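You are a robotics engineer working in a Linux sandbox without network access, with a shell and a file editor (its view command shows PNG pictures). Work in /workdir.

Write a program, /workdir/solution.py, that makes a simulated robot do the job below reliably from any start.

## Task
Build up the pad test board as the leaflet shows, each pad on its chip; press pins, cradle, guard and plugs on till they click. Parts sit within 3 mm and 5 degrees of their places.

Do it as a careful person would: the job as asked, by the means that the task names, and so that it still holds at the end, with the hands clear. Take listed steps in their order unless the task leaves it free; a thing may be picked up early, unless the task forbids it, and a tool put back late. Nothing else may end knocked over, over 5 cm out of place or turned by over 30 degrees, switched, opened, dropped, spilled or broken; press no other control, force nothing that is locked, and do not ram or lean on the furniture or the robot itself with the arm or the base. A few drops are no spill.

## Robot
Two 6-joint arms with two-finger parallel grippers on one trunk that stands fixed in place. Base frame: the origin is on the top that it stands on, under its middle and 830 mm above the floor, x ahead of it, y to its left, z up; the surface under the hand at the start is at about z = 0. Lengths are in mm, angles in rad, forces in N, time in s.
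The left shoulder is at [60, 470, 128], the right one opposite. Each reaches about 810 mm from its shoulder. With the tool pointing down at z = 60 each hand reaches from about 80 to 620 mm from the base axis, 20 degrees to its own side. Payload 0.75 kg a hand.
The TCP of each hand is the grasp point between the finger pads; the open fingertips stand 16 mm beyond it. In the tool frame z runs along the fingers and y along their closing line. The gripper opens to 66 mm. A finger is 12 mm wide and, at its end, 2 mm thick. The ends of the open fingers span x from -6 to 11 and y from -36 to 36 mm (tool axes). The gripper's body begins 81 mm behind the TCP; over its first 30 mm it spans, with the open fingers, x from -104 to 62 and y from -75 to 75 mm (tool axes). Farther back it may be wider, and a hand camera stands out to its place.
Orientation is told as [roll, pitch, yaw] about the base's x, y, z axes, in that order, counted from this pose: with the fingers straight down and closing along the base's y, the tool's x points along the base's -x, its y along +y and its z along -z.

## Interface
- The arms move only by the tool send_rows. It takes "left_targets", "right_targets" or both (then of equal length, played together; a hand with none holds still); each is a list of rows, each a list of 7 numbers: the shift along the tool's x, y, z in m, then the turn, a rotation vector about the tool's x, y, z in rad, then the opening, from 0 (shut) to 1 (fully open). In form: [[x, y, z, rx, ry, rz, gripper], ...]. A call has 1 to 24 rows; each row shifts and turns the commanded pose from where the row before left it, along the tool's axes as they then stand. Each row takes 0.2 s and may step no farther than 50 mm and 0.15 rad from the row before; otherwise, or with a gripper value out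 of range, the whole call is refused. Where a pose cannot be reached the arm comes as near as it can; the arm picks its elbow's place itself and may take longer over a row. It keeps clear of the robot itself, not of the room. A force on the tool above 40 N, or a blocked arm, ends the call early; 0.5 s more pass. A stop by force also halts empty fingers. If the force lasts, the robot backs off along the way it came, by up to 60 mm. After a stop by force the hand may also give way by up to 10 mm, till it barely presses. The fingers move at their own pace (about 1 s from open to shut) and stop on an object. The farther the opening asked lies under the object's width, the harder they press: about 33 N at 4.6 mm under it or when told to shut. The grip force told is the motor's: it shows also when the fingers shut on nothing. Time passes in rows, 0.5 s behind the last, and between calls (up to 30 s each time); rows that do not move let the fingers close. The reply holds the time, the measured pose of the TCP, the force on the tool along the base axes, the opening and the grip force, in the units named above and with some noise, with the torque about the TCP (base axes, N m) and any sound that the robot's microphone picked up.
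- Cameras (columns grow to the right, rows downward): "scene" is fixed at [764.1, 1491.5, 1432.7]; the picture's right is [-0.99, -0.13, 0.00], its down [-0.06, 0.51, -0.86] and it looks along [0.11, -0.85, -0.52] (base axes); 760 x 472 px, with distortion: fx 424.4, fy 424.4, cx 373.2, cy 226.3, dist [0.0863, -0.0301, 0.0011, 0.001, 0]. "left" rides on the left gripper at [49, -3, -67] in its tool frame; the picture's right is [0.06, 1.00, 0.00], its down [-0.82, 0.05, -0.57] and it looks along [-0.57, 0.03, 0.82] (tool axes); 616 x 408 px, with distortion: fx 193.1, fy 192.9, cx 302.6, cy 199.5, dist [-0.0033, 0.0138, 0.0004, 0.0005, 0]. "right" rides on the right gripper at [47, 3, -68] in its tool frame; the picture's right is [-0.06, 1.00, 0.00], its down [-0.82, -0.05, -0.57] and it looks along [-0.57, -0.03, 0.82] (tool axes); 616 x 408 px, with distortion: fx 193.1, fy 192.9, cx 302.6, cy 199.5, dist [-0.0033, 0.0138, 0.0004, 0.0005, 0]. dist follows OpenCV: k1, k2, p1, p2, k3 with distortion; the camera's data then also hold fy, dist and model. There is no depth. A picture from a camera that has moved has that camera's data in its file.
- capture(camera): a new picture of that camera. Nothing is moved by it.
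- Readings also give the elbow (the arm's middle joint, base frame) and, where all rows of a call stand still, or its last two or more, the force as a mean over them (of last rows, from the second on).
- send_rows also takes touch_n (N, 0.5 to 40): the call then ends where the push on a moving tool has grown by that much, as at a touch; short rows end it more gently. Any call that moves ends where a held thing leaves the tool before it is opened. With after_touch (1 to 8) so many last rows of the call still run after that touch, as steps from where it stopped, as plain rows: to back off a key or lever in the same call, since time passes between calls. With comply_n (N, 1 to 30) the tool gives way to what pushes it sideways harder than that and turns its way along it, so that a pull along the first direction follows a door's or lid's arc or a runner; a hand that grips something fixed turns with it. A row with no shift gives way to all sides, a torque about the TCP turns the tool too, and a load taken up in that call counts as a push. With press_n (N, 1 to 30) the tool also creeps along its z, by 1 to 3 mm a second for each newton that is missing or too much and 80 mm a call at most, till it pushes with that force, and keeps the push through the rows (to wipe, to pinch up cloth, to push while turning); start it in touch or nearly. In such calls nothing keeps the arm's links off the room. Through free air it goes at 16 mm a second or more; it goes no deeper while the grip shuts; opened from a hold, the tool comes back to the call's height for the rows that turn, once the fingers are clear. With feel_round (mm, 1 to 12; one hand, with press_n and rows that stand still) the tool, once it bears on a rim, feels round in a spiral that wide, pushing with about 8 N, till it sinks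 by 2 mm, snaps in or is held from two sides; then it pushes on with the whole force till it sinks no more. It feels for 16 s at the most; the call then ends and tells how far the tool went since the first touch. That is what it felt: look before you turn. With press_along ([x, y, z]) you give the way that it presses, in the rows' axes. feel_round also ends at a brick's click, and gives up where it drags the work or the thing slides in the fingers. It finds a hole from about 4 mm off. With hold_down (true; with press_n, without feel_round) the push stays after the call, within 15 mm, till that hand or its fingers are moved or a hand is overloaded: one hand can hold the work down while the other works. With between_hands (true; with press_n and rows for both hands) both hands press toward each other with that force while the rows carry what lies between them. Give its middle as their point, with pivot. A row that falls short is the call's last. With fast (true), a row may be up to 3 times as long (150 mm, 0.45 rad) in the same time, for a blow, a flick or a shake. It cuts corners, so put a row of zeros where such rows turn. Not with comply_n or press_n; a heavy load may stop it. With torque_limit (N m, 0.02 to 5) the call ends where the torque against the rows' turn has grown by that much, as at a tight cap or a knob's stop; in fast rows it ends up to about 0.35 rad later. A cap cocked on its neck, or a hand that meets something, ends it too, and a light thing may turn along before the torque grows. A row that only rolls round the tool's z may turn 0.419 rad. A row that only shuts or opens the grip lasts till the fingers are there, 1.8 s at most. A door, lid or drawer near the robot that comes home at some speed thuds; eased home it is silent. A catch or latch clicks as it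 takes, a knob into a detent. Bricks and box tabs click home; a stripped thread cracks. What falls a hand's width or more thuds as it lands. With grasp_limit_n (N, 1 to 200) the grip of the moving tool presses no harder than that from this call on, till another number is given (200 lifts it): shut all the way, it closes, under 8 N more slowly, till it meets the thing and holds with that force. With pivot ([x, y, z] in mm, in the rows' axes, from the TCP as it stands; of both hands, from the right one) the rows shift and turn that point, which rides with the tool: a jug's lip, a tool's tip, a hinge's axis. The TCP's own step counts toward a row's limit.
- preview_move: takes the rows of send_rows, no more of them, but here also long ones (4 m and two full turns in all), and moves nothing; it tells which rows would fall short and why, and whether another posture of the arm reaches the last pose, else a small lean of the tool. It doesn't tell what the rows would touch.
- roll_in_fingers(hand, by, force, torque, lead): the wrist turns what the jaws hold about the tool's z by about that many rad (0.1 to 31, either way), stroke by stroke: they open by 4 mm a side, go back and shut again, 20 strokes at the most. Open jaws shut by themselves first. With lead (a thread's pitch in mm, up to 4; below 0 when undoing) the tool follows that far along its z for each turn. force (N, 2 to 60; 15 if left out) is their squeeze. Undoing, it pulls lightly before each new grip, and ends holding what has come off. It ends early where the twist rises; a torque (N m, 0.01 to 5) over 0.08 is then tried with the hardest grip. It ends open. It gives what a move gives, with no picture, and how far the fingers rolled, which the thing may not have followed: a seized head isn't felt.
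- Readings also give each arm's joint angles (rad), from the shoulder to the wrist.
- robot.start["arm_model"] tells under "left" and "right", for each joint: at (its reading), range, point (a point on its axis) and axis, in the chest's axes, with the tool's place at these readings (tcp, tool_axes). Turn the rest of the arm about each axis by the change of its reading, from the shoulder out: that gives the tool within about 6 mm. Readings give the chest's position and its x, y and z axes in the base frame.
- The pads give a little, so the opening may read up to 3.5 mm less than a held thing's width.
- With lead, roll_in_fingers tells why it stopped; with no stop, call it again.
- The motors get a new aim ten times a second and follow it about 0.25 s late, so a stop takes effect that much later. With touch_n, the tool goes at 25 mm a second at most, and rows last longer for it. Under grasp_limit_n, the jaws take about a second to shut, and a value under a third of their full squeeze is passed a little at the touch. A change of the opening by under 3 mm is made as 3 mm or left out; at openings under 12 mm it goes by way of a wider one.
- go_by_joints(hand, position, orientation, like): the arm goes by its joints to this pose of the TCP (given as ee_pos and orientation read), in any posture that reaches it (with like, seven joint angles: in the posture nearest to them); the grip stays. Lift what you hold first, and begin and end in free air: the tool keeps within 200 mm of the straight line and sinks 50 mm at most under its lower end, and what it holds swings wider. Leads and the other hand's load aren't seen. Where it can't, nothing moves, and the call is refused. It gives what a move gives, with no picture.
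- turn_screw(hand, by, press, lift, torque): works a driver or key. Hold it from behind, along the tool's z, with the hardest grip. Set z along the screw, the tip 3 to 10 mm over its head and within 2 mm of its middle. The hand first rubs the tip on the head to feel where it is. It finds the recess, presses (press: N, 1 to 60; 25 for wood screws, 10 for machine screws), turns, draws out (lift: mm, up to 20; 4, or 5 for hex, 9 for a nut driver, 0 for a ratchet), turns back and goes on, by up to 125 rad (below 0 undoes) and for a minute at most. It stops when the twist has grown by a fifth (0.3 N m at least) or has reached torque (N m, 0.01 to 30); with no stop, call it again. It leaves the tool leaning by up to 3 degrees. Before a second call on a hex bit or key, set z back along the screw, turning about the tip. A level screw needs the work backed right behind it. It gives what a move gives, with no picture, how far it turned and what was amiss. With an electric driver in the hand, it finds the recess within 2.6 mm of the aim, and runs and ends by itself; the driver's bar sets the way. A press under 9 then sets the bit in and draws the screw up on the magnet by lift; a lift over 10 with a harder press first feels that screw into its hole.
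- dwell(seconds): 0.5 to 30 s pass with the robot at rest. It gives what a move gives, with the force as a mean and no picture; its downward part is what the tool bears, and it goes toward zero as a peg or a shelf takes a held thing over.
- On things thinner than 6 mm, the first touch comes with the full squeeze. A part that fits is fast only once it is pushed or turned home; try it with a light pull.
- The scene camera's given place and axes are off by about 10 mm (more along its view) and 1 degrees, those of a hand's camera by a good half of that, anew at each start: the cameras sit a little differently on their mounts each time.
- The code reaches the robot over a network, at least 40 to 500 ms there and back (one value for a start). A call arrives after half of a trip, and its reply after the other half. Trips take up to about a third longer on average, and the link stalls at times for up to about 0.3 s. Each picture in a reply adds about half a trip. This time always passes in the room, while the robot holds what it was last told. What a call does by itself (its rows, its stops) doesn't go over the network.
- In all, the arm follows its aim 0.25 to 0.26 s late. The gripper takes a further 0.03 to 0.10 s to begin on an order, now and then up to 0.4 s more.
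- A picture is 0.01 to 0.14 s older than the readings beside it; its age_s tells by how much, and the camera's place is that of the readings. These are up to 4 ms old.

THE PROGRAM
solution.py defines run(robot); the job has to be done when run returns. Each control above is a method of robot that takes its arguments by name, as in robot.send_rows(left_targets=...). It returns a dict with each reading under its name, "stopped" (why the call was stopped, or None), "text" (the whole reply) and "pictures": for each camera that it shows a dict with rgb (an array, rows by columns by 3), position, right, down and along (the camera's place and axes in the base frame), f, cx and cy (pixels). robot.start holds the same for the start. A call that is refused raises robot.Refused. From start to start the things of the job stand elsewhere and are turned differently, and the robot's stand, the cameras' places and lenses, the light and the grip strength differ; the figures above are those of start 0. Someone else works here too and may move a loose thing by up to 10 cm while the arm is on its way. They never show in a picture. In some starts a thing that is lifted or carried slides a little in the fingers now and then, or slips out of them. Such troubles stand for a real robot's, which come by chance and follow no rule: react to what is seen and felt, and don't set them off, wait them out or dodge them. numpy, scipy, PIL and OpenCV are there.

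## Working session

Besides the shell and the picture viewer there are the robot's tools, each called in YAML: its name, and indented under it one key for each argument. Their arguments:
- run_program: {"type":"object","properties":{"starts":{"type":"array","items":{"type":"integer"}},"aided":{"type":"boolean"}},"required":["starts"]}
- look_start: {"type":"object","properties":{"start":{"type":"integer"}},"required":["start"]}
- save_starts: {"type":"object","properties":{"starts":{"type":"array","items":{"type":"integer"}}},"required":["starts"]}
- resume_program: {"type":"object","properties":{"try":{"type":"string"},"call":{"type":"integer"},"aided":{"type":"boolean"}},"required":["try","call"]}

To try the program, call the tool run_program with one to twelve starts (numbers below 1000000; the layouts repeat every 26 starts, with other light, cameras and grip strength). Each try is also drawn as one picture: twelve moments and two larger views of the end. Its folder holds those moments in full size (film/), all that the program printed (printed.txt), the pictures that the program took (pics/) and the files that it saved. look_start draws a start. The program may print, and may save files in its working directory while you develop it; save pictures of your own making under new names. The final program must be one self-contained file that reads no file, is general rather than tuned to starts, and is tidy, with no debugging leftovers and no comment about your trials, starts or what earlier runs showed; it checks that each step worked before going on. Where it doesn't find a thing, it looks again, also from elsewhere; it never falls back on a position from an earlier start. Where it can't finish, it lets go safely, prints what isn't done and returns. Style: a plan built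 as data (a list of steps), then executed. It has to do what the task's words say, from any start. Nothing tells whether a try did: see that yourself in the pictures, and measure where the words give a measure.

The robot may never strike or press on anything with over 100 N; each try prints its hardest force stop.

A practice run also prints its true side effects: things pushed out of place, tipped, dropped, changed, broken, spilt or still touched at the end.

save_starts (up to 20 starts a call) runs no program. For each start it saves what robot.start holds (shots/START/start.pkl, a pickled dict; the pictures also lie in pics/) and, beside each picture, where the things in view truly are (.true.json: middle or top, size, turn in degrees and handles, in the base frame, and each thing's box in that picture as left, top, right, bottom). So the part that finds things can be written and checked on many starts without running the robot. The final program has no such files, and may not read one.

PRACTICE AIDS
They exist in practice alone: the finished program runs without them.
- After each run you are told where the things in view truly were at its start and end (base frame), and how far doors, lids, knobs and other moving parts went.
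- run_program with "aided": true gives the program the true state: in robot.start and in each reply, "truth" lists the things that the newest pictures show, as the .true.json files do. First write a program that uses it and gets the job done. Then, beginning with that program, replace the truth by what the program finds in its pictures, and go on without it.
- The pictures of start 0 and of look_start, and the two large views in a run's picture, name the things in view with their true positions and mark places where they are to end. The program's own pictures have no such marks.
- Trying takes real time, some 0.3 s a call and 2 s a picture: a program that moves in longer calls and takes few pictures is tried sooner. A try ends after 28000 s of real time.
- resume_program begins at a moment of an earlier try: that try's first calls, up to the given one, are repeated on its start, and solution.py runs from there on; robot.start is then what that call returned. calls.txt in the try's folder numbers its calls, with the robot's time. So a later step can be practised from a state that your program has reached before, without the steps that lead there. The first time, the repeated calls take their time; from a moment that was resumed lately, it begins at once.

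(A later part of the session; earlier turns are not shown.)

```bash
cd /workdir; cat src/f_arm.py src/h_bench.py src/l_moves.py
```

```text
# ---------------------------------------------------------------- arm control

OPEN = 66.0
STIFFNESS = np.array([160, 220, 250, 55, 115, 15]) * 1000
# How far a small step of each joint may miss (rad) when it goes on the way it went, and when it turns back.
SCATTER_ON = np.array([0.3, 0.7, 0.5, 1.2, 0.9, 1.5]) / 1000
SCATTER_BACK = np.array([0.6, 4.0, 1.5, 2.0, 1.5, 2.5]) / 1000


class Setback(Exception):
    """Something went wrong; its text tells what."""


def play(q):
    """How far each joint's aim has to lead it before its friction lets it move."""
    lean = max(np.sin(q[1]), -0.4)
    return np.array([2.5, 16.5 + 12 * lean, 5 - 2 * lean, 2, 2.8, 3]) / 1000


def sag(q):
    """Where each joint's aim lies from the joint when it just bears the arm's weight."""
    return np.array([0, -15 - 23 * max(np.sin(q[1]), -0.4), -9, 0, 0, 0]) / 1000


class Arm:
    """One arm: what it reads, what its motors aim at, and how both differ from the truth."""

    def __init__(self, robot, name):
        self.robot, self.name = robot, name
        self.told = Linkage(robot.start["arm_model"][name], robot.start["chest position"])
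        self.link, self.width, self.load, self.clicks = copy.copy(self.told), OPEN, None, 0
        self.mount = inverse(self.read(robot.start)) @ camera_pose(robot.start["pictures"][name])
        self.lens, self.aim, self.strain = self.mount, self.q + sag(self.q), np.zeros(6)
        self.failures = []

    def read(self, reply):
        orientation = Rotation.from_euler("xyz", reply[self.name + "_orientation"]).as_matrix()
        tool = pose(orientation @ DOWNWARD, reply[self.name + "_ee_pos"])
        self.q = self.told.solve(tool)[0]
        self.opening = reply[self.name + "_opening"]
        self.force = np.array(reply[self.name + "_ft_force"])
        self.reply = reply
        self.clicks += "snap" in reply["text"] or "click" in reply["text"]
        heard(self, reply)  #D
        return tool

    @property
    def tool(self):
        return self.link.forward(self.q)

    @property
    def lead(self):
        """How far each joint's aim lies ahead of it, against friction or against what the tool touches."""
        return self.aim - self.q - sag(self.q)

    def send(self, aims, rest=1, **options):
        """Take the motors' aim through these joint angles, then rest; False if it was cut short."""
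        steps = []
        for aim in aims:
            for count in itertools.count(1):
                poses = self.told.forward(np.linspace(self.aim, aim, count + 1))
                moves = np.array([to_twist(inverse(a) @ b) for a, b in zip(poses, poses[1:])])
                if norm(moves[:, :3], axis=1).max() < 48 and norm(moves[:, 3:], axis=1).max() < 0.145:
                    break
            steps.extend(moves)
            self.aim = aim
        rows = [[*(step[:3] / 1000).tolist(), *step[3:].tolist(), float(self.width / OPEN)]
                for step in steps + [np.zeros(6)] * rest]
        for first in range(0, len(rows), 24):
            self.read(self.robot.send_rows(**{self.name + "_targets": rows[first:first + 24]}, **options))
            if self.reply["stopped"] or "out of reach" in self.reply["text"]:
                self.aim = self.q + (0 if self.reply["stopped"] else sag(self.q))
                return False
        return True

    def follow(self, path, rest=1, **options):
        """Go through joint angles, leading each joint by its play."""
        path, lead, aims = np.vstack([self.q, path]), self.lead, []
        for before, after in zip(path, path[1:]):
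            lead = np.where(np.abs(after - before) > 3e-4, np.sign(after - before) * play(after), 0.6 * lead)
            aims.append(after + sag(after) + lead)
        if not self.send(aims, rest, **options):
            return False
        if np.abs(path[-1] - path[0]).max() > 0.1:
            self.aim = self.q + sag(self.q) + 0.7 * lead
        return True

    def line(self, target, pace=25.0):
        """Move the tool straight to a pose, by pace mm a row."""
        return self.follow(self.link.solve(between(self.tool, target, pace))[0])

    def error(self, target, point):
        """How far a point of the tool lies from its place at the target pose."""
        return apply(self.tool, point) - apply(target, point)

    def creep(self, target, point, span, leeway=0, push=None):
        """One small step that is likeliest to bring a point of the tool, and what lies span mm beside it, to its
        place at the target pose, give or take leeway mm. Joints that would only add scatter stay.

        With push, the point also leans down with that force; without, it is taken to move freely."""
        levers, axes = self.link.levers(self.q, apply(self.tool, point))
        tolerance = spread(np.array((0.15, 0.15, 0.3)) + leeway, (0.6, 0.6, 0.15 / span / DEG))
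        matrix = np.hstack([levers, axes]).T / tolerance[:, None]
        error = np.r_[-self.error(target, point), to_twist(target @ inverse(self.tool))[3:]] / tolerance
        used = np.array(list(itertools.product((0, 1), repeat=6)))
        steps = np.linalg.pinv(matrix * used[:, None]) @ error
        scatter = used * np.where(steps * self.lead > 0, SCATTER_ON, SCATTER_BACK) * norm(matrix, axis=0)
        step = steps[(np.square(steps @ matrix.T - error) + np.square(scatter)).sum(1).argmin()]
        if np.abs(step).max() > 0.4 or (np.abs(self.q + step - self.told.limits.mean(1)) > np.ptp(self.told.limits, axis=1) / 2).any():
            raise Setback(f"the {self.name} arm can't reach there")
        moving, limit = np.abs(step) > 3e-4, play(self.q)
        lead = np.where(moving, np.sign(step) * limit, 0.6 * np.clip(self.lead - self.strain, -limit, limit))
        self.strain = -(push or 0) * levers[:, 2] / STIFFNESS
        if not self.send([self.q + 0.9 * step + sag(self.q) + lead + self.strain]):
            return False
        if push is None:
            self.aim = self.aim + 0.5 * moving * (lead - self.lead)
        return True

    def settle(self, target, point, span=8, across=0.3, tries=9):
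        """Glide down to a pose in ever shorter steps, till a point of the tool is within across mm of its place."""
        for _ in range(tries):
            error, rotation = self.error(target, point), to_twist(target @ inverse(self.tool))[3:]
            trace(self, "settle", error, rotation / DEG, 1000 * self.lead, self.force)  #D
            if abs(error[2]) < max(across, 0.8) and np.hypot(norm(error[:2]), span * rotation[2]) < across:
                return True
            height = max(error[2] / 2 - 1, 0)
            if self.force[2] > 15 or not self.creep(shift(z=height) @ target, point, span, 0.2 * height):
                break
        return False

    def lower(self, target, point, force, until, span=8, stride=2.0):
        """Go straight down till a point of the tool is until mm above its place at the target pose, till something
        clicks, or till it leans with that force on what holds it up; gives the height that is left."""
        clicks, push, height = self.clicks, max(self.force[2] - 12, 0), self.error(target, point)[2]
        for _ in range(40):
            if height < until + 0.3 or self.clicks > clicks or self.force[2] > force or push > force + 6:
                break
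            before, down = height, min(stride, height - until + 0.5)
            moved = self.creep(shift(z=height - down) @ target, point, span, push=push)
            height = self.error(target, point)[2]
            trace(self, "lower", self.error(target, point), to_twist(target @ inverse(self.tool))[3:] / DEG, push, self.force)  #D
            push = max(push + 3.5 * np.clip(1 - 1.5 * (before - height) / down, -1, 1), 0)
            if not moved:
                break
        return height

    def relax(self):
        """Stop leaning on what lies under the tool."""
        if self.force[2] > 8:
            upward = np.sign(self.link.levers(self.q, self.tool[:3, 3])[0][:, 2]) * (0, 1, 1, 0, 1, 0)
            self.send(np.linspace(self.aim, self.q + sag(self.q) + 0.3 * upward * play(self.q), 3)[1:])
        self.strain = np.zeros(6)

    def grip(self, width, **options):
        self.width = np.clip(width, 0, OPEN)
        return self.send([], **options)

    def look(self):
        self.read(self.robot.dwell(seconds=0.5))
        return Shot(self.robot.capture(camera=self.name)["pictures"][self.name], self)


# ---------------------------------------------------------------- keeping clear

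REACH = 598.0
LOWEST = np.array([-2.0, -1.6, 0.3, -2.4, 0.25, -2.94])
HIGHEST = np.array([2.0, 1.17, 2.75, 2.4, 2.13, 2.94])


def hand_points():
    """Points on the skin of the shut gripper, in the tool's frame, how each moves with the opening, and the
    room that each needs."""
    parts = [lattice((-30, 32, 4), (-75, 75, 9), (-110, -81, 2)),
             lattice((32, 62, 3), (-13, 13, 3), (-95, -66, 3)),
             lattice((-108, -40, 4), (-25, 25, 3), (-150, -100, 3))]
    levels, sides = (-80, -52, -27, -10, 16.4), [0] * sum(map(len, parts))
    for z in (16.4, 13, 9, 4, -3, -10, -18, -27, -39, -52, -66):
        back, front, thickness = (np.interp(z, levels, values) for values in (
            (-28, -28, -17, -11, -1.4), (32, 32, 21, 13.6, 8.4), (24, 24, 24, 13.7, 2)))
        layer = lattice((back, front, 3 if z > 0 else 5), (0, thickness, 2), (z, z, 1))
        parts += [layer, layer * (1, -1, 1)]
        sides += [0.5] * len(layer) + [-0.5] * len(layer)
    points = np.vstack(parts)
    return points, np.outer(sides, (0, 1, 0)), 0.05 * norm((points - FINGERTIP) * (1, 0, 1), axis=1)


HAND = hand_points()


def arm_balls(link, q):
    """Centres and radii of balls that enclose the arm, up to the gripper's motor."""
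    elbow, wrist, tool, axes = link.chain(q)
    shoulder, tcp, across = link.stand[:3, 3], tool[..., :3, 3], axes[..., 1, :]
    centres = [shoulder + (elbow - shoulder) * share + side * across
               for share in np.linspace(0.4, 1, 9) for side in (-20, 20)]
    centres += [elbow + (wrist - elbow) * share for share in np.linspace(0.08, 1, 12)]
    centres += [wrist + (tcp - wrist) * share for share in (0.18, 0.36)]
    return np.stack(centres, -2), np.r_[[28] * 18, 42, 38, [32] * 8, 42, 45, 48, 45]


def within_reach(q, distance):
    return (distance < REACH) & (q > LOWEST).all(-1) & (q < HIGHEST).all(-1)


def at_height(link, q, height):
    """The same postures with the tool at another height, drawn in where the reach ends."""
    tool = link.forward(q)
    tool[..., 2, 3] = height
    wrist = tool[..., :3, 3] - tool[..., :3, :3] @ (link.hand + link.tip) - link.stand[:3, 3]
    allowed = np.sqrt(np.maximum(REACH ** 2 - wrist[..., 2] ** 2, 1e4))
    tool[..., :2, 3] -= wrist[..., :2] * np.maximum(1 - allowed / norm(wrist[..., :2], axis=-1), 0)[..., None]
    return np.clip(q + wrap(link.solve(tool)[0] - q), np.minimum(q, LOWEST), np.maximum(q, HIGHEST))


def random_attitudes(rng, count, pitches, roll):
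    """Tool poses at the origin that point down, turned anyhow and leaning within these bounds (degrees)."""
    angles = rng.uniform((-180, pitches[0], -roll), (180, pitches[1], roll), (count, 3))
    tools = np.tile(np.eye(4), (count, 1, 1))
    tools[:, :3, :3] = Rotation.from_euler("ZYX", angles, degrees=True).as_matrix() @ DOWNWARD
    return tools


class Thing:
    def __init__(self, kind, where):
        self.kind, self.pose, self.seat = kind, where, None

    @property
    def centre(self):
        return apply(self.pose, self.kind.middle)


def gaps(solids, where, points, margins):
    """For each set of points (n, k, 3): its least distance from the boxes, up to 60 mm."""
    low, high = solids[:, 0].min(0), solids[:, 1].max(0)
    squares = np.square(points - apply(where, (low + high) / 2)).sum(-1)
    rows, columns = np.nonzero(squares < np.square(norm(high - low) / 2 + margins + 60))
    local = apply(inverse(where), points[rows, columns])[:, None]
    outside = np.maximum(solids[:, 0] - local, local - solids[:, 1])
    distance = norm(np.maximum(outside, 0), axis=2) + np.minimum(outside.max(2), 0)
    least = np.full(len(points), 60.0)
    np.minimum.at(least, rows, distance.min(1) - margins[columns])
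    return least


class Bench:
    """All that is known to stand on the bench, the places where fingers have caught on it, and ways to pass it."""

    def __init__(self, arms, things):
        self.arms, self.things, self.snags = arms, list(things), []

    def of(self, *kinds):
        return [thing for thing in self.things if thing.kind in kinds]

    def other(self, arm):
        return self.arms[arm is self.arms[0]]

    def nearest_arm(self, point):
        return min(self.arms, key=lambda arm: norm(arm.link.stand[:3, 3] - point))

    def on_top(self, points):
        """Which points lie among the things that stand on the top, and so on the top itself."""
        corners = np.vstack([apply(thing.pose, thing.kind.size * lattice((-0.5, 0.5, 2), (-0.5, 0.5, 2), (0, 0, 1)))
                             for thing in self.of(FOOT, BOARD, SINK_TRAY, FAN_TRAY)])
        return Delaunay(corners[:, :2]).find_simplex(points[..., :2]) >= 0

    def level(self, points, margin=0):
        """The height of the ground (bare top, tray or board) under each point."""
        height = np.zeros(points.shape[:-1])
        for thing in self.of(SINK_TRAY, FAN_TRAY, BOARD):
            over = np.abs(apply(inverse(thing.pose), points)) < thing.kind.size / 2 + margin
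            height[over[..., :2].all(-1)] = thing.kind.ground
        return height

    def room(self, arm, q, opening, but=(), wary=0):
        """For each posture (rows) the gap to the ground, the robot itself and each thing (columns), all things
        taken as wary mm wider."""
        q = np.atleast_2d(q)
        skin, margins = HAND[0] + HAND[1] * np.broadcast_to(opening, len(q))[:, None, None], HAND[2]
        if arm.load:
            load = np.tile(apply(arm.load.pose, arm.load.kind.skin), (len(q), 1, 1))
            skin, margins = np.hstack([skin, load]), np.r_[margins, np.zeros(load.shape[1])]
        tool = arm.link.forward(q)
        balls, radii = arm_balls(arm.link, q)
        points = np.concatenate([skin @ np.swapaxes(tool[:, :3, :3], 1, 2) + tool[:, None, :3, 3], balls], 1)
        margins = np.r_[margins, radii]
        other = self.other(arm)
        balls, radii = arm_balls(other.link, other.q)
        balls = np.vstack([balls[::3], other.link.stand[:3, 3] - 50 * UP, apply(other.tool, (0, 0, -70))])
        radii = np.r_[radii[::3] + 35, 110, 110][:, None]
        obstacles = [(np.stack([balls - radii, balls + radii], 1), np.eye(4))]
        obstacles += [(thing.kind.solids, thing.pose) for thing in self.things if thing not in but]
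        room = np.transpose([(points[..., 2] - self.level(points, 2 + wary) - margins).min(1)]
                            + [gaps(*obstacle, points, margins + wary) for obstacle in obstacles])
        hand = points[:, :skin.shape[1]] - arm.link.stand[:3, 3] * (1, 1, 0)
        turret = np.maximum(norm(hand[..., :2], axis=2) - np.where(hand[..., 2] < 110, 122, 98), hand[..., 2] - 245)
        room[:, 1] = np.minimum(room[:, 1], turret.min(1))
        return room

    def route(self, arm, goal, but=()):
        """Joint angles to goal that keep a gap above all that lies on the way; None if there are none."""
        link, opening = arm.link, max(arm.opening, arm.width)
        tucked = [np.r_[end[0], -0.3, 1.9, 0, 1.5, end[5]] for end in (arm.q, goal)]
        tall = [False, True] + [thing.kind.size[2] > 100 for thing in self.things if thing not in but]
        best, spare = None, self.room(arm, [arm.q, goal], opening, but).min(0)
        for corners in ([arm.q, goal], [arm.q, *tucked, goal]):
            legs = []
            for start, end in zip(corners, corners[1:]):
                length = np.abs((end - start) * (550, 550, 450, 250, 250, 170)).max()
                legs.append(np.linspace(start, end, int(length / 20) + 2))
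            flat_way = np.vstack(legs)
            ends = link.forward(flat_way[[0, -1]])[:, 2, 3]
            gap = np.where(tall, np.minimum(spare - 1, 6), np.clip(4 * len(flat_way), 8, 35 if arm.load else 45))
            height, tight = np.full(len(flat_way), ends.min()), np.arange(len(flat_way))
            while len(tight) and height.max() < 430:
                postures = at_height(link, flat_way[tight], height[tight])
                lack = (gap - self.room(arm, postures, opening, but)).max(1)
                tight = tight[lack > 0]
                height[tight] += lack[lack > 0] + 4
            if len(tight):
                continue
            height[[0, -1]] = np.maximum(height[[0, -1]], ends)
            index = np.arange(len(height))
            height = (height - 20 * np.maximum(np.abs(index[:, None] - index) - 1, 0)).max(1)
            rise = np.linspace(ends[0], height[0], int((height[0] - ends[0]) / 20) + 2)[1:-1]
            fall = np.linspace(height[-1], ends[1], int((height[-1] - ends[1]) / 15) + 2)[1:-1]
            way = at_height(link, flat_way[np.r_[0 * rise, index, 0 * fall - 1].astype(int)], np.r_[rise, height, fall])
            if (self.room(arm, way, opening, but) > np.minimum(spare, gap / 2) - 2).all():
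                if best is None or height.max() < best[0] - 80:
                    best = height.max(), np.vstack([way, goal])
                if height.max() < ends.max() + 120:
                    break

    def views(self, arm, point, distance, rng, lean=45, but=()):
        """Free postures that show the point from about that distance, and how steeply each looks."""
        tools = random_attitudes(rng, 300, (-lean, lean / 2), lean / 2)
        sights = distance * tools[:, :3, :3] @ unit(np.array([-0.12, 0, 1]))
        tools[:, :3, 3] = point - sights - tools[:, :3, :3] @ arm.lens[:3, 3]
        q, reach = arm.link.solve(tools)
        good = np.flatnonzero(within_reach(q, reach + 10))
        if len(good):
            good = good[self.room(arm, q[good], OPEN).min(1) > 15]
        lines = point - sights[:, None] * np.linspace(0.2, 1, 25)[:, None]
        for thing in self.things:
            if len(good) and thing not in but:
                good = good[gaps(thing.kind.solids, thing.pose, lines[good], np.zeros(25)) > 10]
        return q[good], -sights[good, 2] / distance


# ---------------------------------------------------------------- moving and looking

# Where a hand overlooks the bench: azimuth toward the middle, distance from the shoulder, height, lean and roll.
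LOOKOUTS = [(-5, 300, 320, 5, 20), (40, 270, 330, 0, -30), (90, 250, 330, 0, -20), (72, 440, 310, 5, 30),
            (58, 500, 310, 20, -10), (40, 440, 310, 5, -40), (35, 570, 310, 35, 0), (18, 480, 310, 15, 40),
            (10, 570, 310, 35, -10), (-5, 450, 310, 10, -30)]
OUTER_LOOKOUTS = [(-5, 450, 310, 10, -30), (-40, 430, 320, 10, 0), (-65, 330, 340, 0, 30), (-95, 330, 340, 0, 0)]


def lookout(arm, azimuth, distance, height, lean, roll):
    side = arm.link.side
    above = shift(*arm.told.stand[:2, 3]) @ turn("z", side * azimuth * DEG) @ shift(distance, 0, height)
    return arm.link.solve(above @ turn("y", -lean * DEG) @ turn("z", side * roll * DEG) @ pose(DOWNWARD))[0]


def sweep(arm, q):
    """Swing to a posture at its height, above everything on the bench."""
    way = np.linspace(arm.q, q, int(np.abs(q - arm.q).max() / 0.1) + 3)[1:]
    if not arm.follow(at_height(arm.link, way, arm.link.forward(q)[2, 3])):
        raise Setback(f"the {arm.name} arm met something")


def go(scene, arm, q, but=()):
    """Take an arm, with what it holds, to a posture along a free way."""
    way = scene.route(arm, q, but)
    if way is None:
        raise Setback(f"the {arm.name} arm has no free way")
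    if not arm.follow(way):
        raise Setback(f"the {arm.name} arm was stopped: {arm.reply['stopped']}")


def park(scene, arm):
    home = lookout(arm, *LOOKOUTS[0])
    if np.abs(arm.q - home).max() > 0.15:
        go(scene, arm, home)


def make_way(scene, arm):
    park(scene, scene.other(arm))


def look_at(scene, arm, point, distance, but=(), anyhow=False):
    """A picture of a point, from steeply above and near to where the arm is unless anyhow is set."""
    for extra, lean in ((0, 30), (0, 50), (60, 60), (140, 65)):
        q, steepness = scene.views(arm, point, distance + extra, scene.rng, lean + 20 * anyhow, but)
        for k in np.argsort(0.1 * np.abs(q - arm.q).max(1) - steepness if not anyhow else 0 * steepness)[:3]:
            if scene.route(arm, q[k]) is not None:
                go(scene, arm, q[k])
                return [arm.look()]
    return []


def look_aside(scene, arm, by=45):
    """A picture from beside the place where the arm is."""
    for step in ((0, by, 0), (0, -by, 0), (by, 0, -10), (-by, 0, -10), (0, by, -30), (0, -by, -30)):
        q, reach = arm.link.solve(arm.tool @ shift(*step))
        if within_reach(q, reach) and np.abs(q - arm.q).max() < 0.6 and scene.room(arm, q, arm.opening).min() > 8:
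            arm.follow([q])
            return [arm.look()]
    return []
```

```bash
cd /workdir; cat src/k_grasp.py src/e_qkinds.py
```

```text
# ---------------------------------------------------------------- choosing grasps

Move = namedtuple("Move", "cost arm hold opening pick goal")
Push = namedtuple("Push", "cost arm pick way goal")
Picks = namedtuple("Picks", "costs postures openings holds")
HOPELESS, DETOUR = 100.0, 3.0


def upright(kind, where):
    """The same pose, with a lying rod rolled so that its y axis is level."""
    return along(where[:3, 3], where[:3, 2]) if kind.round and abs(where[2, 2]) < 0.95 else where


def symmetries(kind, where):
    """The poses in which a thing is the same to a hand whose fingers close level."""
    lying = kind.round and abs(where[2, 2]) < 0.95
    return upright(kind, where) @ (kind.turns[::36] if lying else kind.turns)


def tool_costs(bench, arm, tools, openings, but, slack=2, near=None):
    """The costs and joint angles of coming down to tool poses; beyond HOPELESS, they tell how far from possible.

    slack is how far the hand may seem to cut into things; near is a posture to stay close to."""
    q, reach = arm.link.solve(tools)
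    inside = np.minimum(q - LOWEST, HIGHEST - q)
    inside[:, 3:] = np.minimum(inside, HIGHEST - np.abs(arm.link.solve(shift(z=40) @ tools)[0]))[:, 3:]
    cost = (np.square(ramp(inside, 0.3, 0)).sum(1) + ramp(reach, 560, REACH)
            + 0.1 * np.square(q[:, 3]) + 0.02 * np.square(q[:, 5]) + (1 + tools[:, 2, 2]))
    cost += 0 if near is None else 2 * ramp(np.abs(q - near).max(1), 0.2, 0.6)
    cost += sum(2 * ramp(np.abs(q - failure).max(1), 0.25, 0.1) for failure in arm.failures)
    excess = np.max([(reach - REACH) / 3, -50 * inside.min(1), 50 * (tools[:, 2, 2] + 0.55 - 0.05 * slack)], 0)
    reached = excess < 0
    if reached.any():
        tip = np.median(tools[reached] @ np.r_[FINGERTIP, 1], 0)[:3]
        wary = min(1.5 * sum(norm(tip - snag) < 25 for snag in bench.snags), 4)
        room = np.minimum(*(bench.room(arm, each, np.broadcast_to(openings, len(q))[reached], but, wary) for each in (
            q[reached], at_height(arm.link, q[reached], tools[reached, 2, 3] + 20))))
        room[:, 0] += 2.5
        cost[reached] += 18 * np.square(ramp(room, 3, -6)).sum(1)
        excess[reached] = -slack - room.min(1)
    return np.where(excess > 0, HOPELESS + excess, cost), q


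def hold_costs(bench, arm, kind, where, holds, opening, but, slack=2, near=None):
    """For each hold of a thing at this pose: the best way for the hand to be there with that opening."""
    tools = symmetries(kind, where) @ np.array(holds)[:, None]
    costs, q = tool_costs(bench, arm, tools.reshape(-1, 4, 4), opening, but, slack, near)
    costs = np.where(costs < HOPELESS, costs, np.inf).reshape(tools.shape[:2])
    best = np.arange(len(costs)), costs.argmin(1)
    return Picks(costs[best], q.reshape(*costs.shape, 6)[best], np.full(len(holds), opening), np.array(holds))


def square_picks(bench, arm, thing, where, near=None):
    """For each of a part's holds the best way to take it, with less room beside the fingers where need be."""
    kind, options = thing.kind, []
    holds, tight = np.array([hold.pose for hold in kind.holds]), 1 if kind.round else 2
    for left, right, cost in ((6, 6, 0), (3, 3, 0.6), (tight, 6, 1.1), (6, tight, 1.1)):
        if not options or min(option.costs.min() for option in options) > cost + 0.8:
            opening = min(kind.width + left + right, OPEN)
            picks = hold_costs(bench, arm, kind, where, holds @ shift(y=(right - left) / 2), opening, [thing], near=near)
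            options.append(Picks(picks.costs + cost + [hold.cost for hold in kind.holds], *picks[1:3], holds))
    best = np.argmin([option.costs for option in options], 0), np.arange(len(holds))
    return Picks(*(np.array(column)[best] for column in zip(*options)))


def straddle(kind, where, tools, margins):
    """Tool poses, moved along their closing lines, and openings that leave these two margins beside a part."""
    rim = apply(where, kind.shape.edges(apply(inverse(where), 5000 * UP))[0])
    rim = np.vstack([rim[rim[:, 2] > rim[:, 2].min() + depth - 1] - depth * UP for depth in (0, 6, 12)])
    x, y, z = np.moveaxis((rim - tools[:, None, :3, 3]) @ tools[:, :3, :3] - FINGERTIP, -1, 0)
    passed = (z < 1) & (x > 0.36 * z - 7) & (x < 7 - 0.2 * z)
    low, high = np.where(passed, y, 99).min(1) - margins[:, 0], np.where(passed, y, -99).max(1) + margins[:, 1]
    tools[:, :3, 3] += tools[:, :3, 1] * (low + high)[:, None] / 2
    return tools, high - low


def askew_picks(bench, arm, thing, where, near=None):
    """Ways to take a part that lies too far off or too near a wall: the hand comes turned, rolled or off the
    middle, and the part turns into the fingers as they shut."""
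    kind, rng = thing.kind, np.random.default_rng(0)
    places, square = symmetries(kind, where), np.array([hold.pose for hold in kind.holds])
    # Each way is a shift along the part, one along the fingers, a turn, a roll and the margins beside the part.
    low, high, usual, scale = np.transpose(
        [(-17, 5, 0, 8), (-1.5, 1, 0, 1), (-0.8, 0.8, 0, 0.26), (-0.55, 0.55, 0, 0.2)] + 2 * [(0, 6, 6, 4)]
        if kind.round else
        [(10 - kind.size[0] / 2, kind.size[0] / 2 - 10, 0, 20), (-2, 3, 0, 2), (-0.6, 0.6, 0, 0.2), (-0.18, 0.18, 0, 0.08)]
        + 2 * [(2, 6, 6, 3)])
    ways, seeds = np.tile(usual, (1600, 1)), rng.integers((len(places), len(square)), size=(1600, 2))
    for share in (0.3, 0.15, 0.08, 0.04):
        if len(ways) < 100:
            ways, seeds = np.tile(ways, (12, 1)), np.tile(seeds, (12, 1))
        ways[40:] = np.clip(ways[40:] + rng.normal(size=ways[40:].shape) * share * (high - low), low, high)
        holds = square[seeds[:, 1]]
        holds[:, 2 * kind.round, 3] += ways[:, 0]
        holds[:, :3, 3] += holds[:, :3, 2] * ways[:, 1:2]
        tools = places[seeds[:, 0]] @ holds
        skew = (Rotation.from_rotvec(ways[:, 2:3] * UP)
                * Rotation.from_rotvec(ways[:, 3:4] * np.cross(tools[:, :3, 1], UP))).as_matrix()
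        lever = tools[:, :3, :3] @ (FINGERTIP - 3.5 * UP)
        tools[:, :3, 3] += lever - np.einsum("nij,nj->ni", skew, lever)
        tools[:, :3, :3] = skew @ tools[:, :3, :3]
        tools, openings = straddle(kind, where, tools, ways[:, 4:])
        costs, q = tool_costs(bench, arm, tools, np.clip(openings, 0, OPEN), [thing], near=near)
        misfit = np.abs(openings - OPEN / 2 - 4) - OPEN / 2 + 4
        costs = np.where(misfit > 0, np.maximum(costs, HOPELESS) + misfit, costs)
        costs += np.square((ways - usual) / scale).sum(1) * np.where(costs < HOPELESS, 1, 0.1)
        best = np.argsort(costs)[:40]
        ways, seeds = ways[best], seeds[best]
    best = best[np.unique(seeds, axis=0, return_index=True)[1]]
    return Picks(np.where(costs < HOPELESS, costs, np.inf)[best], q[best], openings[best], holds[best])


def place_costs(bench, arm, thing, where, holds, wanted):
    costs = np.full(len(holds), np.inf)
    if np.any(wanted):
        costs[wanted] = hold_costs(bench, arm, thing.kind, where, holds[wanted], thing.kind.width + 6, [thing]).costs
    return costs


def cheapest(arm, picks, further, goal):
    total = picks.costs + further
    k = total.argmin()
    return Move(total[k], arm, picks.holds[k], picks.openings[k], picks.postures[k], goal)


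def free_spots(scene, thing):
    """Poses in which a thing could lie well clear of all others."""
    kind = thing.kind
    points = np.c_[scene.rng.uniform((60, -420), (760, 420), (4000, 2)), np.zeros(4000)]
    around = points[:, None] + lattice((-1, 1, 3), (-1, 1, 3), (0, 0, 1)) * (max(kind.size) / 2 + 12)
    levels = scene.level(around)
    good = (np.ptp(levels, axis=1) == 0) & (norm(points[:, :2] - scene.board.pose[:2, 3], axis=1) < 330)
    good &= scene.on_top(around).all(1)
    for other in scene.things:
        if other is not thing:
            good &= gaps(other.kind.solids, other.pose, around, np.zeros(9)) > 22
    return [flat(*point[:2], level, scene.rng.uniform(-np.pi, np.pi)) @ kind.rests[0]
            for point, level in zip(points[good], levels[good, 0])]


def pushed(thing, point, way):
    """Where a thing comes to lie when a point of it is pushed along a level way."""
    where, gyration = thing.pose, norm(thing.kind.size) / 3.8
    for share in np.arange(10) / 10:
        centre = apply(where, thing.kind.middle)
        lever = np.cross(UP, point + share * way - centre) / gyration
        slide = np.linalg.solve(np.eye(3) + np.outer(lever, lever), way / 10)
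        where = shift(*centre + slide) @ turn("z", lever @ slide / gyration) @ shift(*-centre) @ where
    return where


def pushing_posture(scene, arm, thing, point, way, near):
    """The cost and joint angles of the best way to set shut fingers before a point that is to be pushed."""
    tools = random_attitudes(scene.rng, 500, (-55, 55), 25)
    tools = tools[tools[:, :3, 2] @ unit(way) > -0.3]
    tools[:, :3, 3] = point - 12 * unit(way) - tools[:, :3, :3] @ FINGERTIP
    tools[:, 2, 3] += np.abs(tools[:, 2, :2]) @ (5, 2)
    costs, q = tool_costs(scene, arm, tools, 0, (), 0, near)
    for share in (0.5, 1):
        further = tool_costs(scene, arm, shift(*share * (way + 9 * unit(way))) @ tools, 0, [thing], 0)[0]
        costs = np.maximum(costs, further)
    return costs.min(), q[costs.argmin()]


def choose_push(scene, thing, arms, near):
    """The push with shut fingers that leaves a part easiest to grasp."""
    def clearance(where):
        points = apply(where, thing.kind.skin)
        return np.array([(points[:, 2] - scene.level(points)).min()] + [
            gaps(other.kind.solids, other.pose, points[None], 0 * points[:, 0])[0]
            for other in scene.things if other is not thing])

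    best, skin = Push(np.inf, arms[0], None, None, None), apply(thing.pose, thing.kind.skin)
    sideways = upright(thing.kind, thing.pose)[:2, 1]
    for quarter, place, length in itertools.product(range(4), (0.08, 0.5, 0.92), (25, 45, 70)):
        frame = flat(0, 0, 0, np.arctan2(sideways[1], sideways[0]) + quarter * np.pi / 2)
        x, y, z = apply(inverse(frame), skin).T
        across = y.min() + place * np.ptp(y)
        point, way = apply(frame, (x[np.abs(y - across) < 7].min(), across, 0)), length * frame[:3, 0]
        point[2] = scene.level(point + np.outer(np.linspace(-0.6, 1, 9), way)).max() + 2.5
        goal = pushed(thing, point, way)
        if (z[np.abs(y - across) < 7].max() < point[2] + 4 or goal[:2, 1] @ thing.pose[:2, 1] < 0.5
                or (clearance(goal) < np.minimum(clearance(thing.pose), 2) - 2).any()):
            continue
        centre = apply(goal, thing.kind.middle)
        venture = 0.1 * norm(centre - thing.centre) * (not scene.on_top(centre))
        for arm in arms:
            cost, q = pushing_posture(scene, arm, thing, point, way, near)
            cost += venture + DETOUR
            if cost < min(best.cost, HOPELESS):
                cost += min(askew_picks(scene, each, thing, goal).costs.min() for each in scene.arms) + DETOUR
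                best = min(best, Push(cost, arm, q, way + 9 * unit(way), goal), key=lambda push: push.cost)
    return best


def choose_move(scene, thing, seat, planned=None, limit=np.inf):
    """The best way to bring a thing to its seat, or else to a spot from where that is easy.

    Ways that cost more than limit are of no interest."""
    arms, near = ([planned.arm], planned.pick) if planned else (scene.arms, None)
    picks = {arm: square_picks(scene, arm, thing, thing.pose, near) for arm in arms}
    final = np.array([hold.final for hold in thing.kind.holds])
    seats = {arm: final + place_costs(scene, arm, thing, seat, picks[arms[0]].holds, np.isfinite(final))
             for arm in scene.arms}
    best = min((cheapest(arm, picks[arm], seats[arm], seat) for arm in arms), key=lambda move: move.cost)
    if min(best.cost, limit) > 2 * DETOUR and min(picks[arm].costs.min() for arm in arms) > DETOUR:
        for arm in arms:
            picks[arm] = Picks(*map(np.concatenate, zip(picks[arm], askew_picks(scene, arm, thing, thing.pose, near))))
    easiest = min(picks[arm].costs.min() for arm in arms)
    spots = [planned.goal] if isinstance(planned, Move) and planned.goal is not seat else []
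    for count, spot in enumerate(spots + free_spots(scene, thing) if easiest + 2 * DETOUR < best.cost else []):
        if min(best.cost, limit) < easiest + DETOUR + 0.7 + count / 30:
            break
        onward = min((square_picks(scene, arm, thing, spot).costs + seats[arm]).min() for arm in scene.arms)
        for arm in arms if onward / 2 + DETOUR + easiest < best.cost else []:
            places = place_costs(scene, arm, thing, spot, picks[arm].holds, np.isfinite(picks[arm].costs))
            best = min(best, cheapest(arm, picks[arm], places + onward / 2 + DETOUR, spot), key=lambda move: move.cost)
    if min(best.cost, limit) > 4 * DETOUR and easiest > 2 * DETOUR:
        return min(best, choose_push(scene, thing, arms, near), key=lambda move: move.cost)
    return best


FINGERTIP = np.array([3.5, 0, 16.4])
# A hold is the tool's pose in a part's frame, with its cost, and its further cost for mounting the part.
Hold = namedtuple("Hold", "pose cost final")


def solids(*boxes):
    """Boxes that a hand must stay out of, each as x, y, length, width, bottom, top."""
    return np.array([[(x - l / 2, y - w / 2, low), (x + l / 2, y + w / 2, high)] for x, y, l, w, low, high in boxes])


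def box_holds(top, floors):
    """Ways to hold a block by its sides, the fingertips reaching down to one of the floors."""
    holds = []
    for rank, floor in enumerate(floors):
        for tilt in np.array([0, 8, -8, 16, -16, 24, -24, 32, -32, 40, -40, 48, -48]) * DEG:
            rotation, middle = DOWNWARD @ turn("y", tilt)[:3, :3], (floor + top) / 2
            tip = middle * UP + rotation[:, 2] * (middle - floor - 4.9 * abs(np.sin(tilt))) / np.cos(tilt)
            holds.append(Hold(pose(rotation, tip - rotation @ FINGERTIP), 2 * tilt ** 2 + 0.5 * rank, 3 * tilt ** 2))
    return holds


def rod_holds(head):
    """Ways to hold a rod by its head, from along its axis to square to it and beyond.

    Only those that leave its tip on the camera's side are good for putting it in."""
    holds = []
    for tilt in (0, 15, 30, 40, 45, 50, 55, 60, 70, 83, 90, 97, 110, 120, 130):
        for signed in {tilt, -tilt}:
            rotation = DOWNWARD @ turn("y", signed * DEG)[:3, :3]
            tip = head * UP + rotation[:, 2] * (3.5 if tilt > 20 else 5)
            holds.append(Hold(pose(rotation, tip - rotation @ FINGERTIP), 0, 0 if signed <= 0 else np.inf))
    return holds


def presses(top):
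    """Ways to set the fingertips on the middle of a part's top."""
    holds = []
    for tilt in np.arange(-40, 41, 10) * DEG:
        rotation = DOWNWARD @ turn("y", tilt)[:3, :3]
        edge = FINGERTIP - (4 * np.sign(rotation[2, 0].round(3)), 0, 0)
        holds.append(Hold(pose(rotation, top * UP - rotation @ edge), 4 * tilt ** 2, 0))
    return holds


class Kind:
    """What all things of one sort share.

    levels are the heights of its plainest edges as it lies; paint is a word or a range of hues with their least
    saturation; turns tells how many turns about its upright leave it the same."""

    def __init__(self, name, draw, size, bulk=None, levels=(), paint=None, turns=1, width=0, holds=()):
        self.name, self.size, self.levels, self.paint = name, np.array(size), levels, paint
        self.width, self.holds, self.middle, self.round = width, holds, size[2] / 2 * UP, turns > 4
        self.solids = solids(*(bulk or [(0, 0, size[0], size[1], 0, size[2])]))
        self.turns = np.array([turn("z", 2 * np.pi * k / turns) for k in range(turns)])
        girth = np.sqrt(max(size))
        self.shape, self.sketch = draw(girth / 5), draw(girth / 2.2)
        self.squeeze, self.holes, self.ground = 200, (), 8
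        self.rests, self.rise, self.spots, self.foils = [np.eye(4)], 0, [[self.middle]], []
        self.head = (size[2] - 8) * UP if self.round else self.middle
        self.skin = np.vstack([lattice(*((a, b, int((b - a) / girth) + 2) for a, b in box.T)) for box in self.solids[:9]])


def pad_kind(name, thickness, paint):
    kind = Kind(name, lambda pitch: pad_shape(pitch, thickness), (24, 24, thickness),
                levels=[14], paint=paint, turns=4, width=24, holds=box_holds(thickness, [0.3 * thickness]))
    kind.rests, kind.rise, kind.squeeze = [np.eye(4), shift(z=8)], 2, 15
    return kind


def plug_kind(name, paint):
    kind = Kind(name, lambda pitch: plug_shape(pitch, "light" if paint == "white" else None), (13, 13, 32),
                [(0, 0, 12, 12, 10, 32), (0, 0, 3.8, 3.8, 0, 10)],
                levels=[6], paint=paint, turns=72, width=12.6, holds=rod_holds(23))
    kind.spots = [np.outer((15, 21, 27), UP)]
    if paint == "white":
        kind.foils = [[apply(about, (9, 0, 9)) for about in kind.turns[::9]]]
    kind.rests = [shift(z=6.4) @ turn("y", 90 * DEG) @ shift(z=-21), shift(z=32) @ turn("y", np.pi)]
    return kind


BOARD = Kind("board", board_shape, (200, 116, 44), levels=[20], bulk=[
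    (0, 0, 200, 116, 0, 19.6), (-36, 12, 26, 26, 0, 25.6), (0, 12, 26, 26, 0, 27.6), (36, 12, 26, 26, 0, 23.6),
    (-66, 12, 10, 46, 0, 31), (66, 12, 10, 46, 0, 31), (-74, 12, 6, 6, 0, 44), (74, 12, 6, 6, 0, 44),
    (-40, -39, 15, 15, 0, 31.7), (0, -39, 15, 15, 0, 31.7), (40, -39, 15, 15, 0, 31.7)])
SINK_TRAY = Kind("heat sink tray", lambda pitch: tray_shape(pitch, 230, 180, (-75, -25, 25, 75)), (230, 220, 26),
                 [(0, 88, 180, 22, 0, 26), *((x, -65, 20, 20, 0, 15) for x in (-65, 0, 65))],
                 levels=[6, 24])
FAN_TRAY = Kind("fan tray", lambda pitch: tray_shape(pitch, 260, 140, (-55, 0, 55)), (260, 220, 26),
                [(0, 88, 140, 22, 0, 26)], levels=[6, 24])
BOARD.ground = 19.6
SINK_TRAY.holes = [(x, 88, 11) for x in (-75, -25, 25, 75)]
FAN_TRAY.holes = [(x, 88, 16.3) for x in (-55, 0, 55)]
LEAFLET = Kind("leaflet", leaflet_shape, (420, 193, 265), levels=[6, 264], bulk=[(0, 0, 430, 203, 0, 10)] + [
    (0, 6.4 * step - 12, 430, 178 - 12.8 * step, 0, 22.2 * (step + 1)) for step in range(12)])
SIGN = Kind("sign", sign_shape, (200, 90, 110), [(0, 0, 220, 110, 0, 60), (0, 0, 220, 65, 0, 120)],
            levels=[6, 110], paint=(20, 62, 0.4), turns=2)
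POST = Kind("camera post", Shape, (100, 100, 800), [
    (0, 0, 96, 52, 0, 42), (0, 0, 52, 96, 0, 42), (0, 0, 80, 80, 0, 42), (0, 0, 66, 66, 0, 140), (-30, 0, 120, 60, 90, 800)])

FOOT = Kind("robot's foot", Shape, (260, 260, 14), [(0, 0, 270, 130, 0, 20), (0, 0, 130, 270, 0, 20), (0, 0, 220, 220, 0, 20)])

BLUE_PAD = pad_kind("blue pad", 6, (178, 225, 0.2))
PINK_PAD = pad_kind("pink pad", 4, (-55, 15, 0.12))
YELLOW_PAD = pad_kind("yellow pad", 8, (36, 66, 0.25))
SINK = Kind("heat sink", sink_shape, (164, 56, 30), [(0, 0, 164, 56, 0, 6), (0, 0, 90, 50, 0, 30)],
            levels=[6, 28], turns=2, width=50, holds=box_holds(30, [9, 16]))
PIN = Kind("pin", pin_shape, (14, 14, 42), [(0, 0, 13, 13, 30, 42), (0, 0, 9, 9, 15, 30), (0, 0, 3.6, 3.6, 0, 15)],
           levels=[6], paint="black", turns=72, width=13, holds=rod_holds(36))
PIN.rests = [shift(z=5.6) @ turn("y", 83 * DEG) @ shift(z=-26), shift(z=42) @ turn("y", np.pi)]
PIN.spots, PIN.foils = [np.outer((5, 8, 11, 16), UP), np.outer((33, 36, 39), UP)], [np.outer(range(19, 28), UP)]
CRADLE = Kind("cradle", cradle_shape, (97, 57, 23),
              levels=[21], paint=(185, 230, 0.25), turns=2, width=57, holds=box_holds(23, [4, 11]))
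CRADLE.spots = [lattice((-45, 45, 3), (-25, 25, 2), (23, 23, 1))]
FAN = Kind("fan", fan_shape, (40, 40, 20), levels=[21], paint="black", turns=4, width=40, holds=box_holds(20, [10]))
FAN.spots, FAN.foils = ([lattice((-far, far, 2), (-far, far, 2), (20, 20, 1))] for far in (16, 3))
GUARD = Kind("guard", guard_shape, (92, 48, 15),
             levels=[14], turns=2, width=48, holds=box_holds(15, [3.5, 8.5]))
RED_PLUG = plug_kind("red plug", (-18, 10, 0.35))
WHITE_PLUG = plug_kind("white plug", "white")
ORANGE_PLUG = plug_kind("orange plug", (17, 62, 0.35))
```

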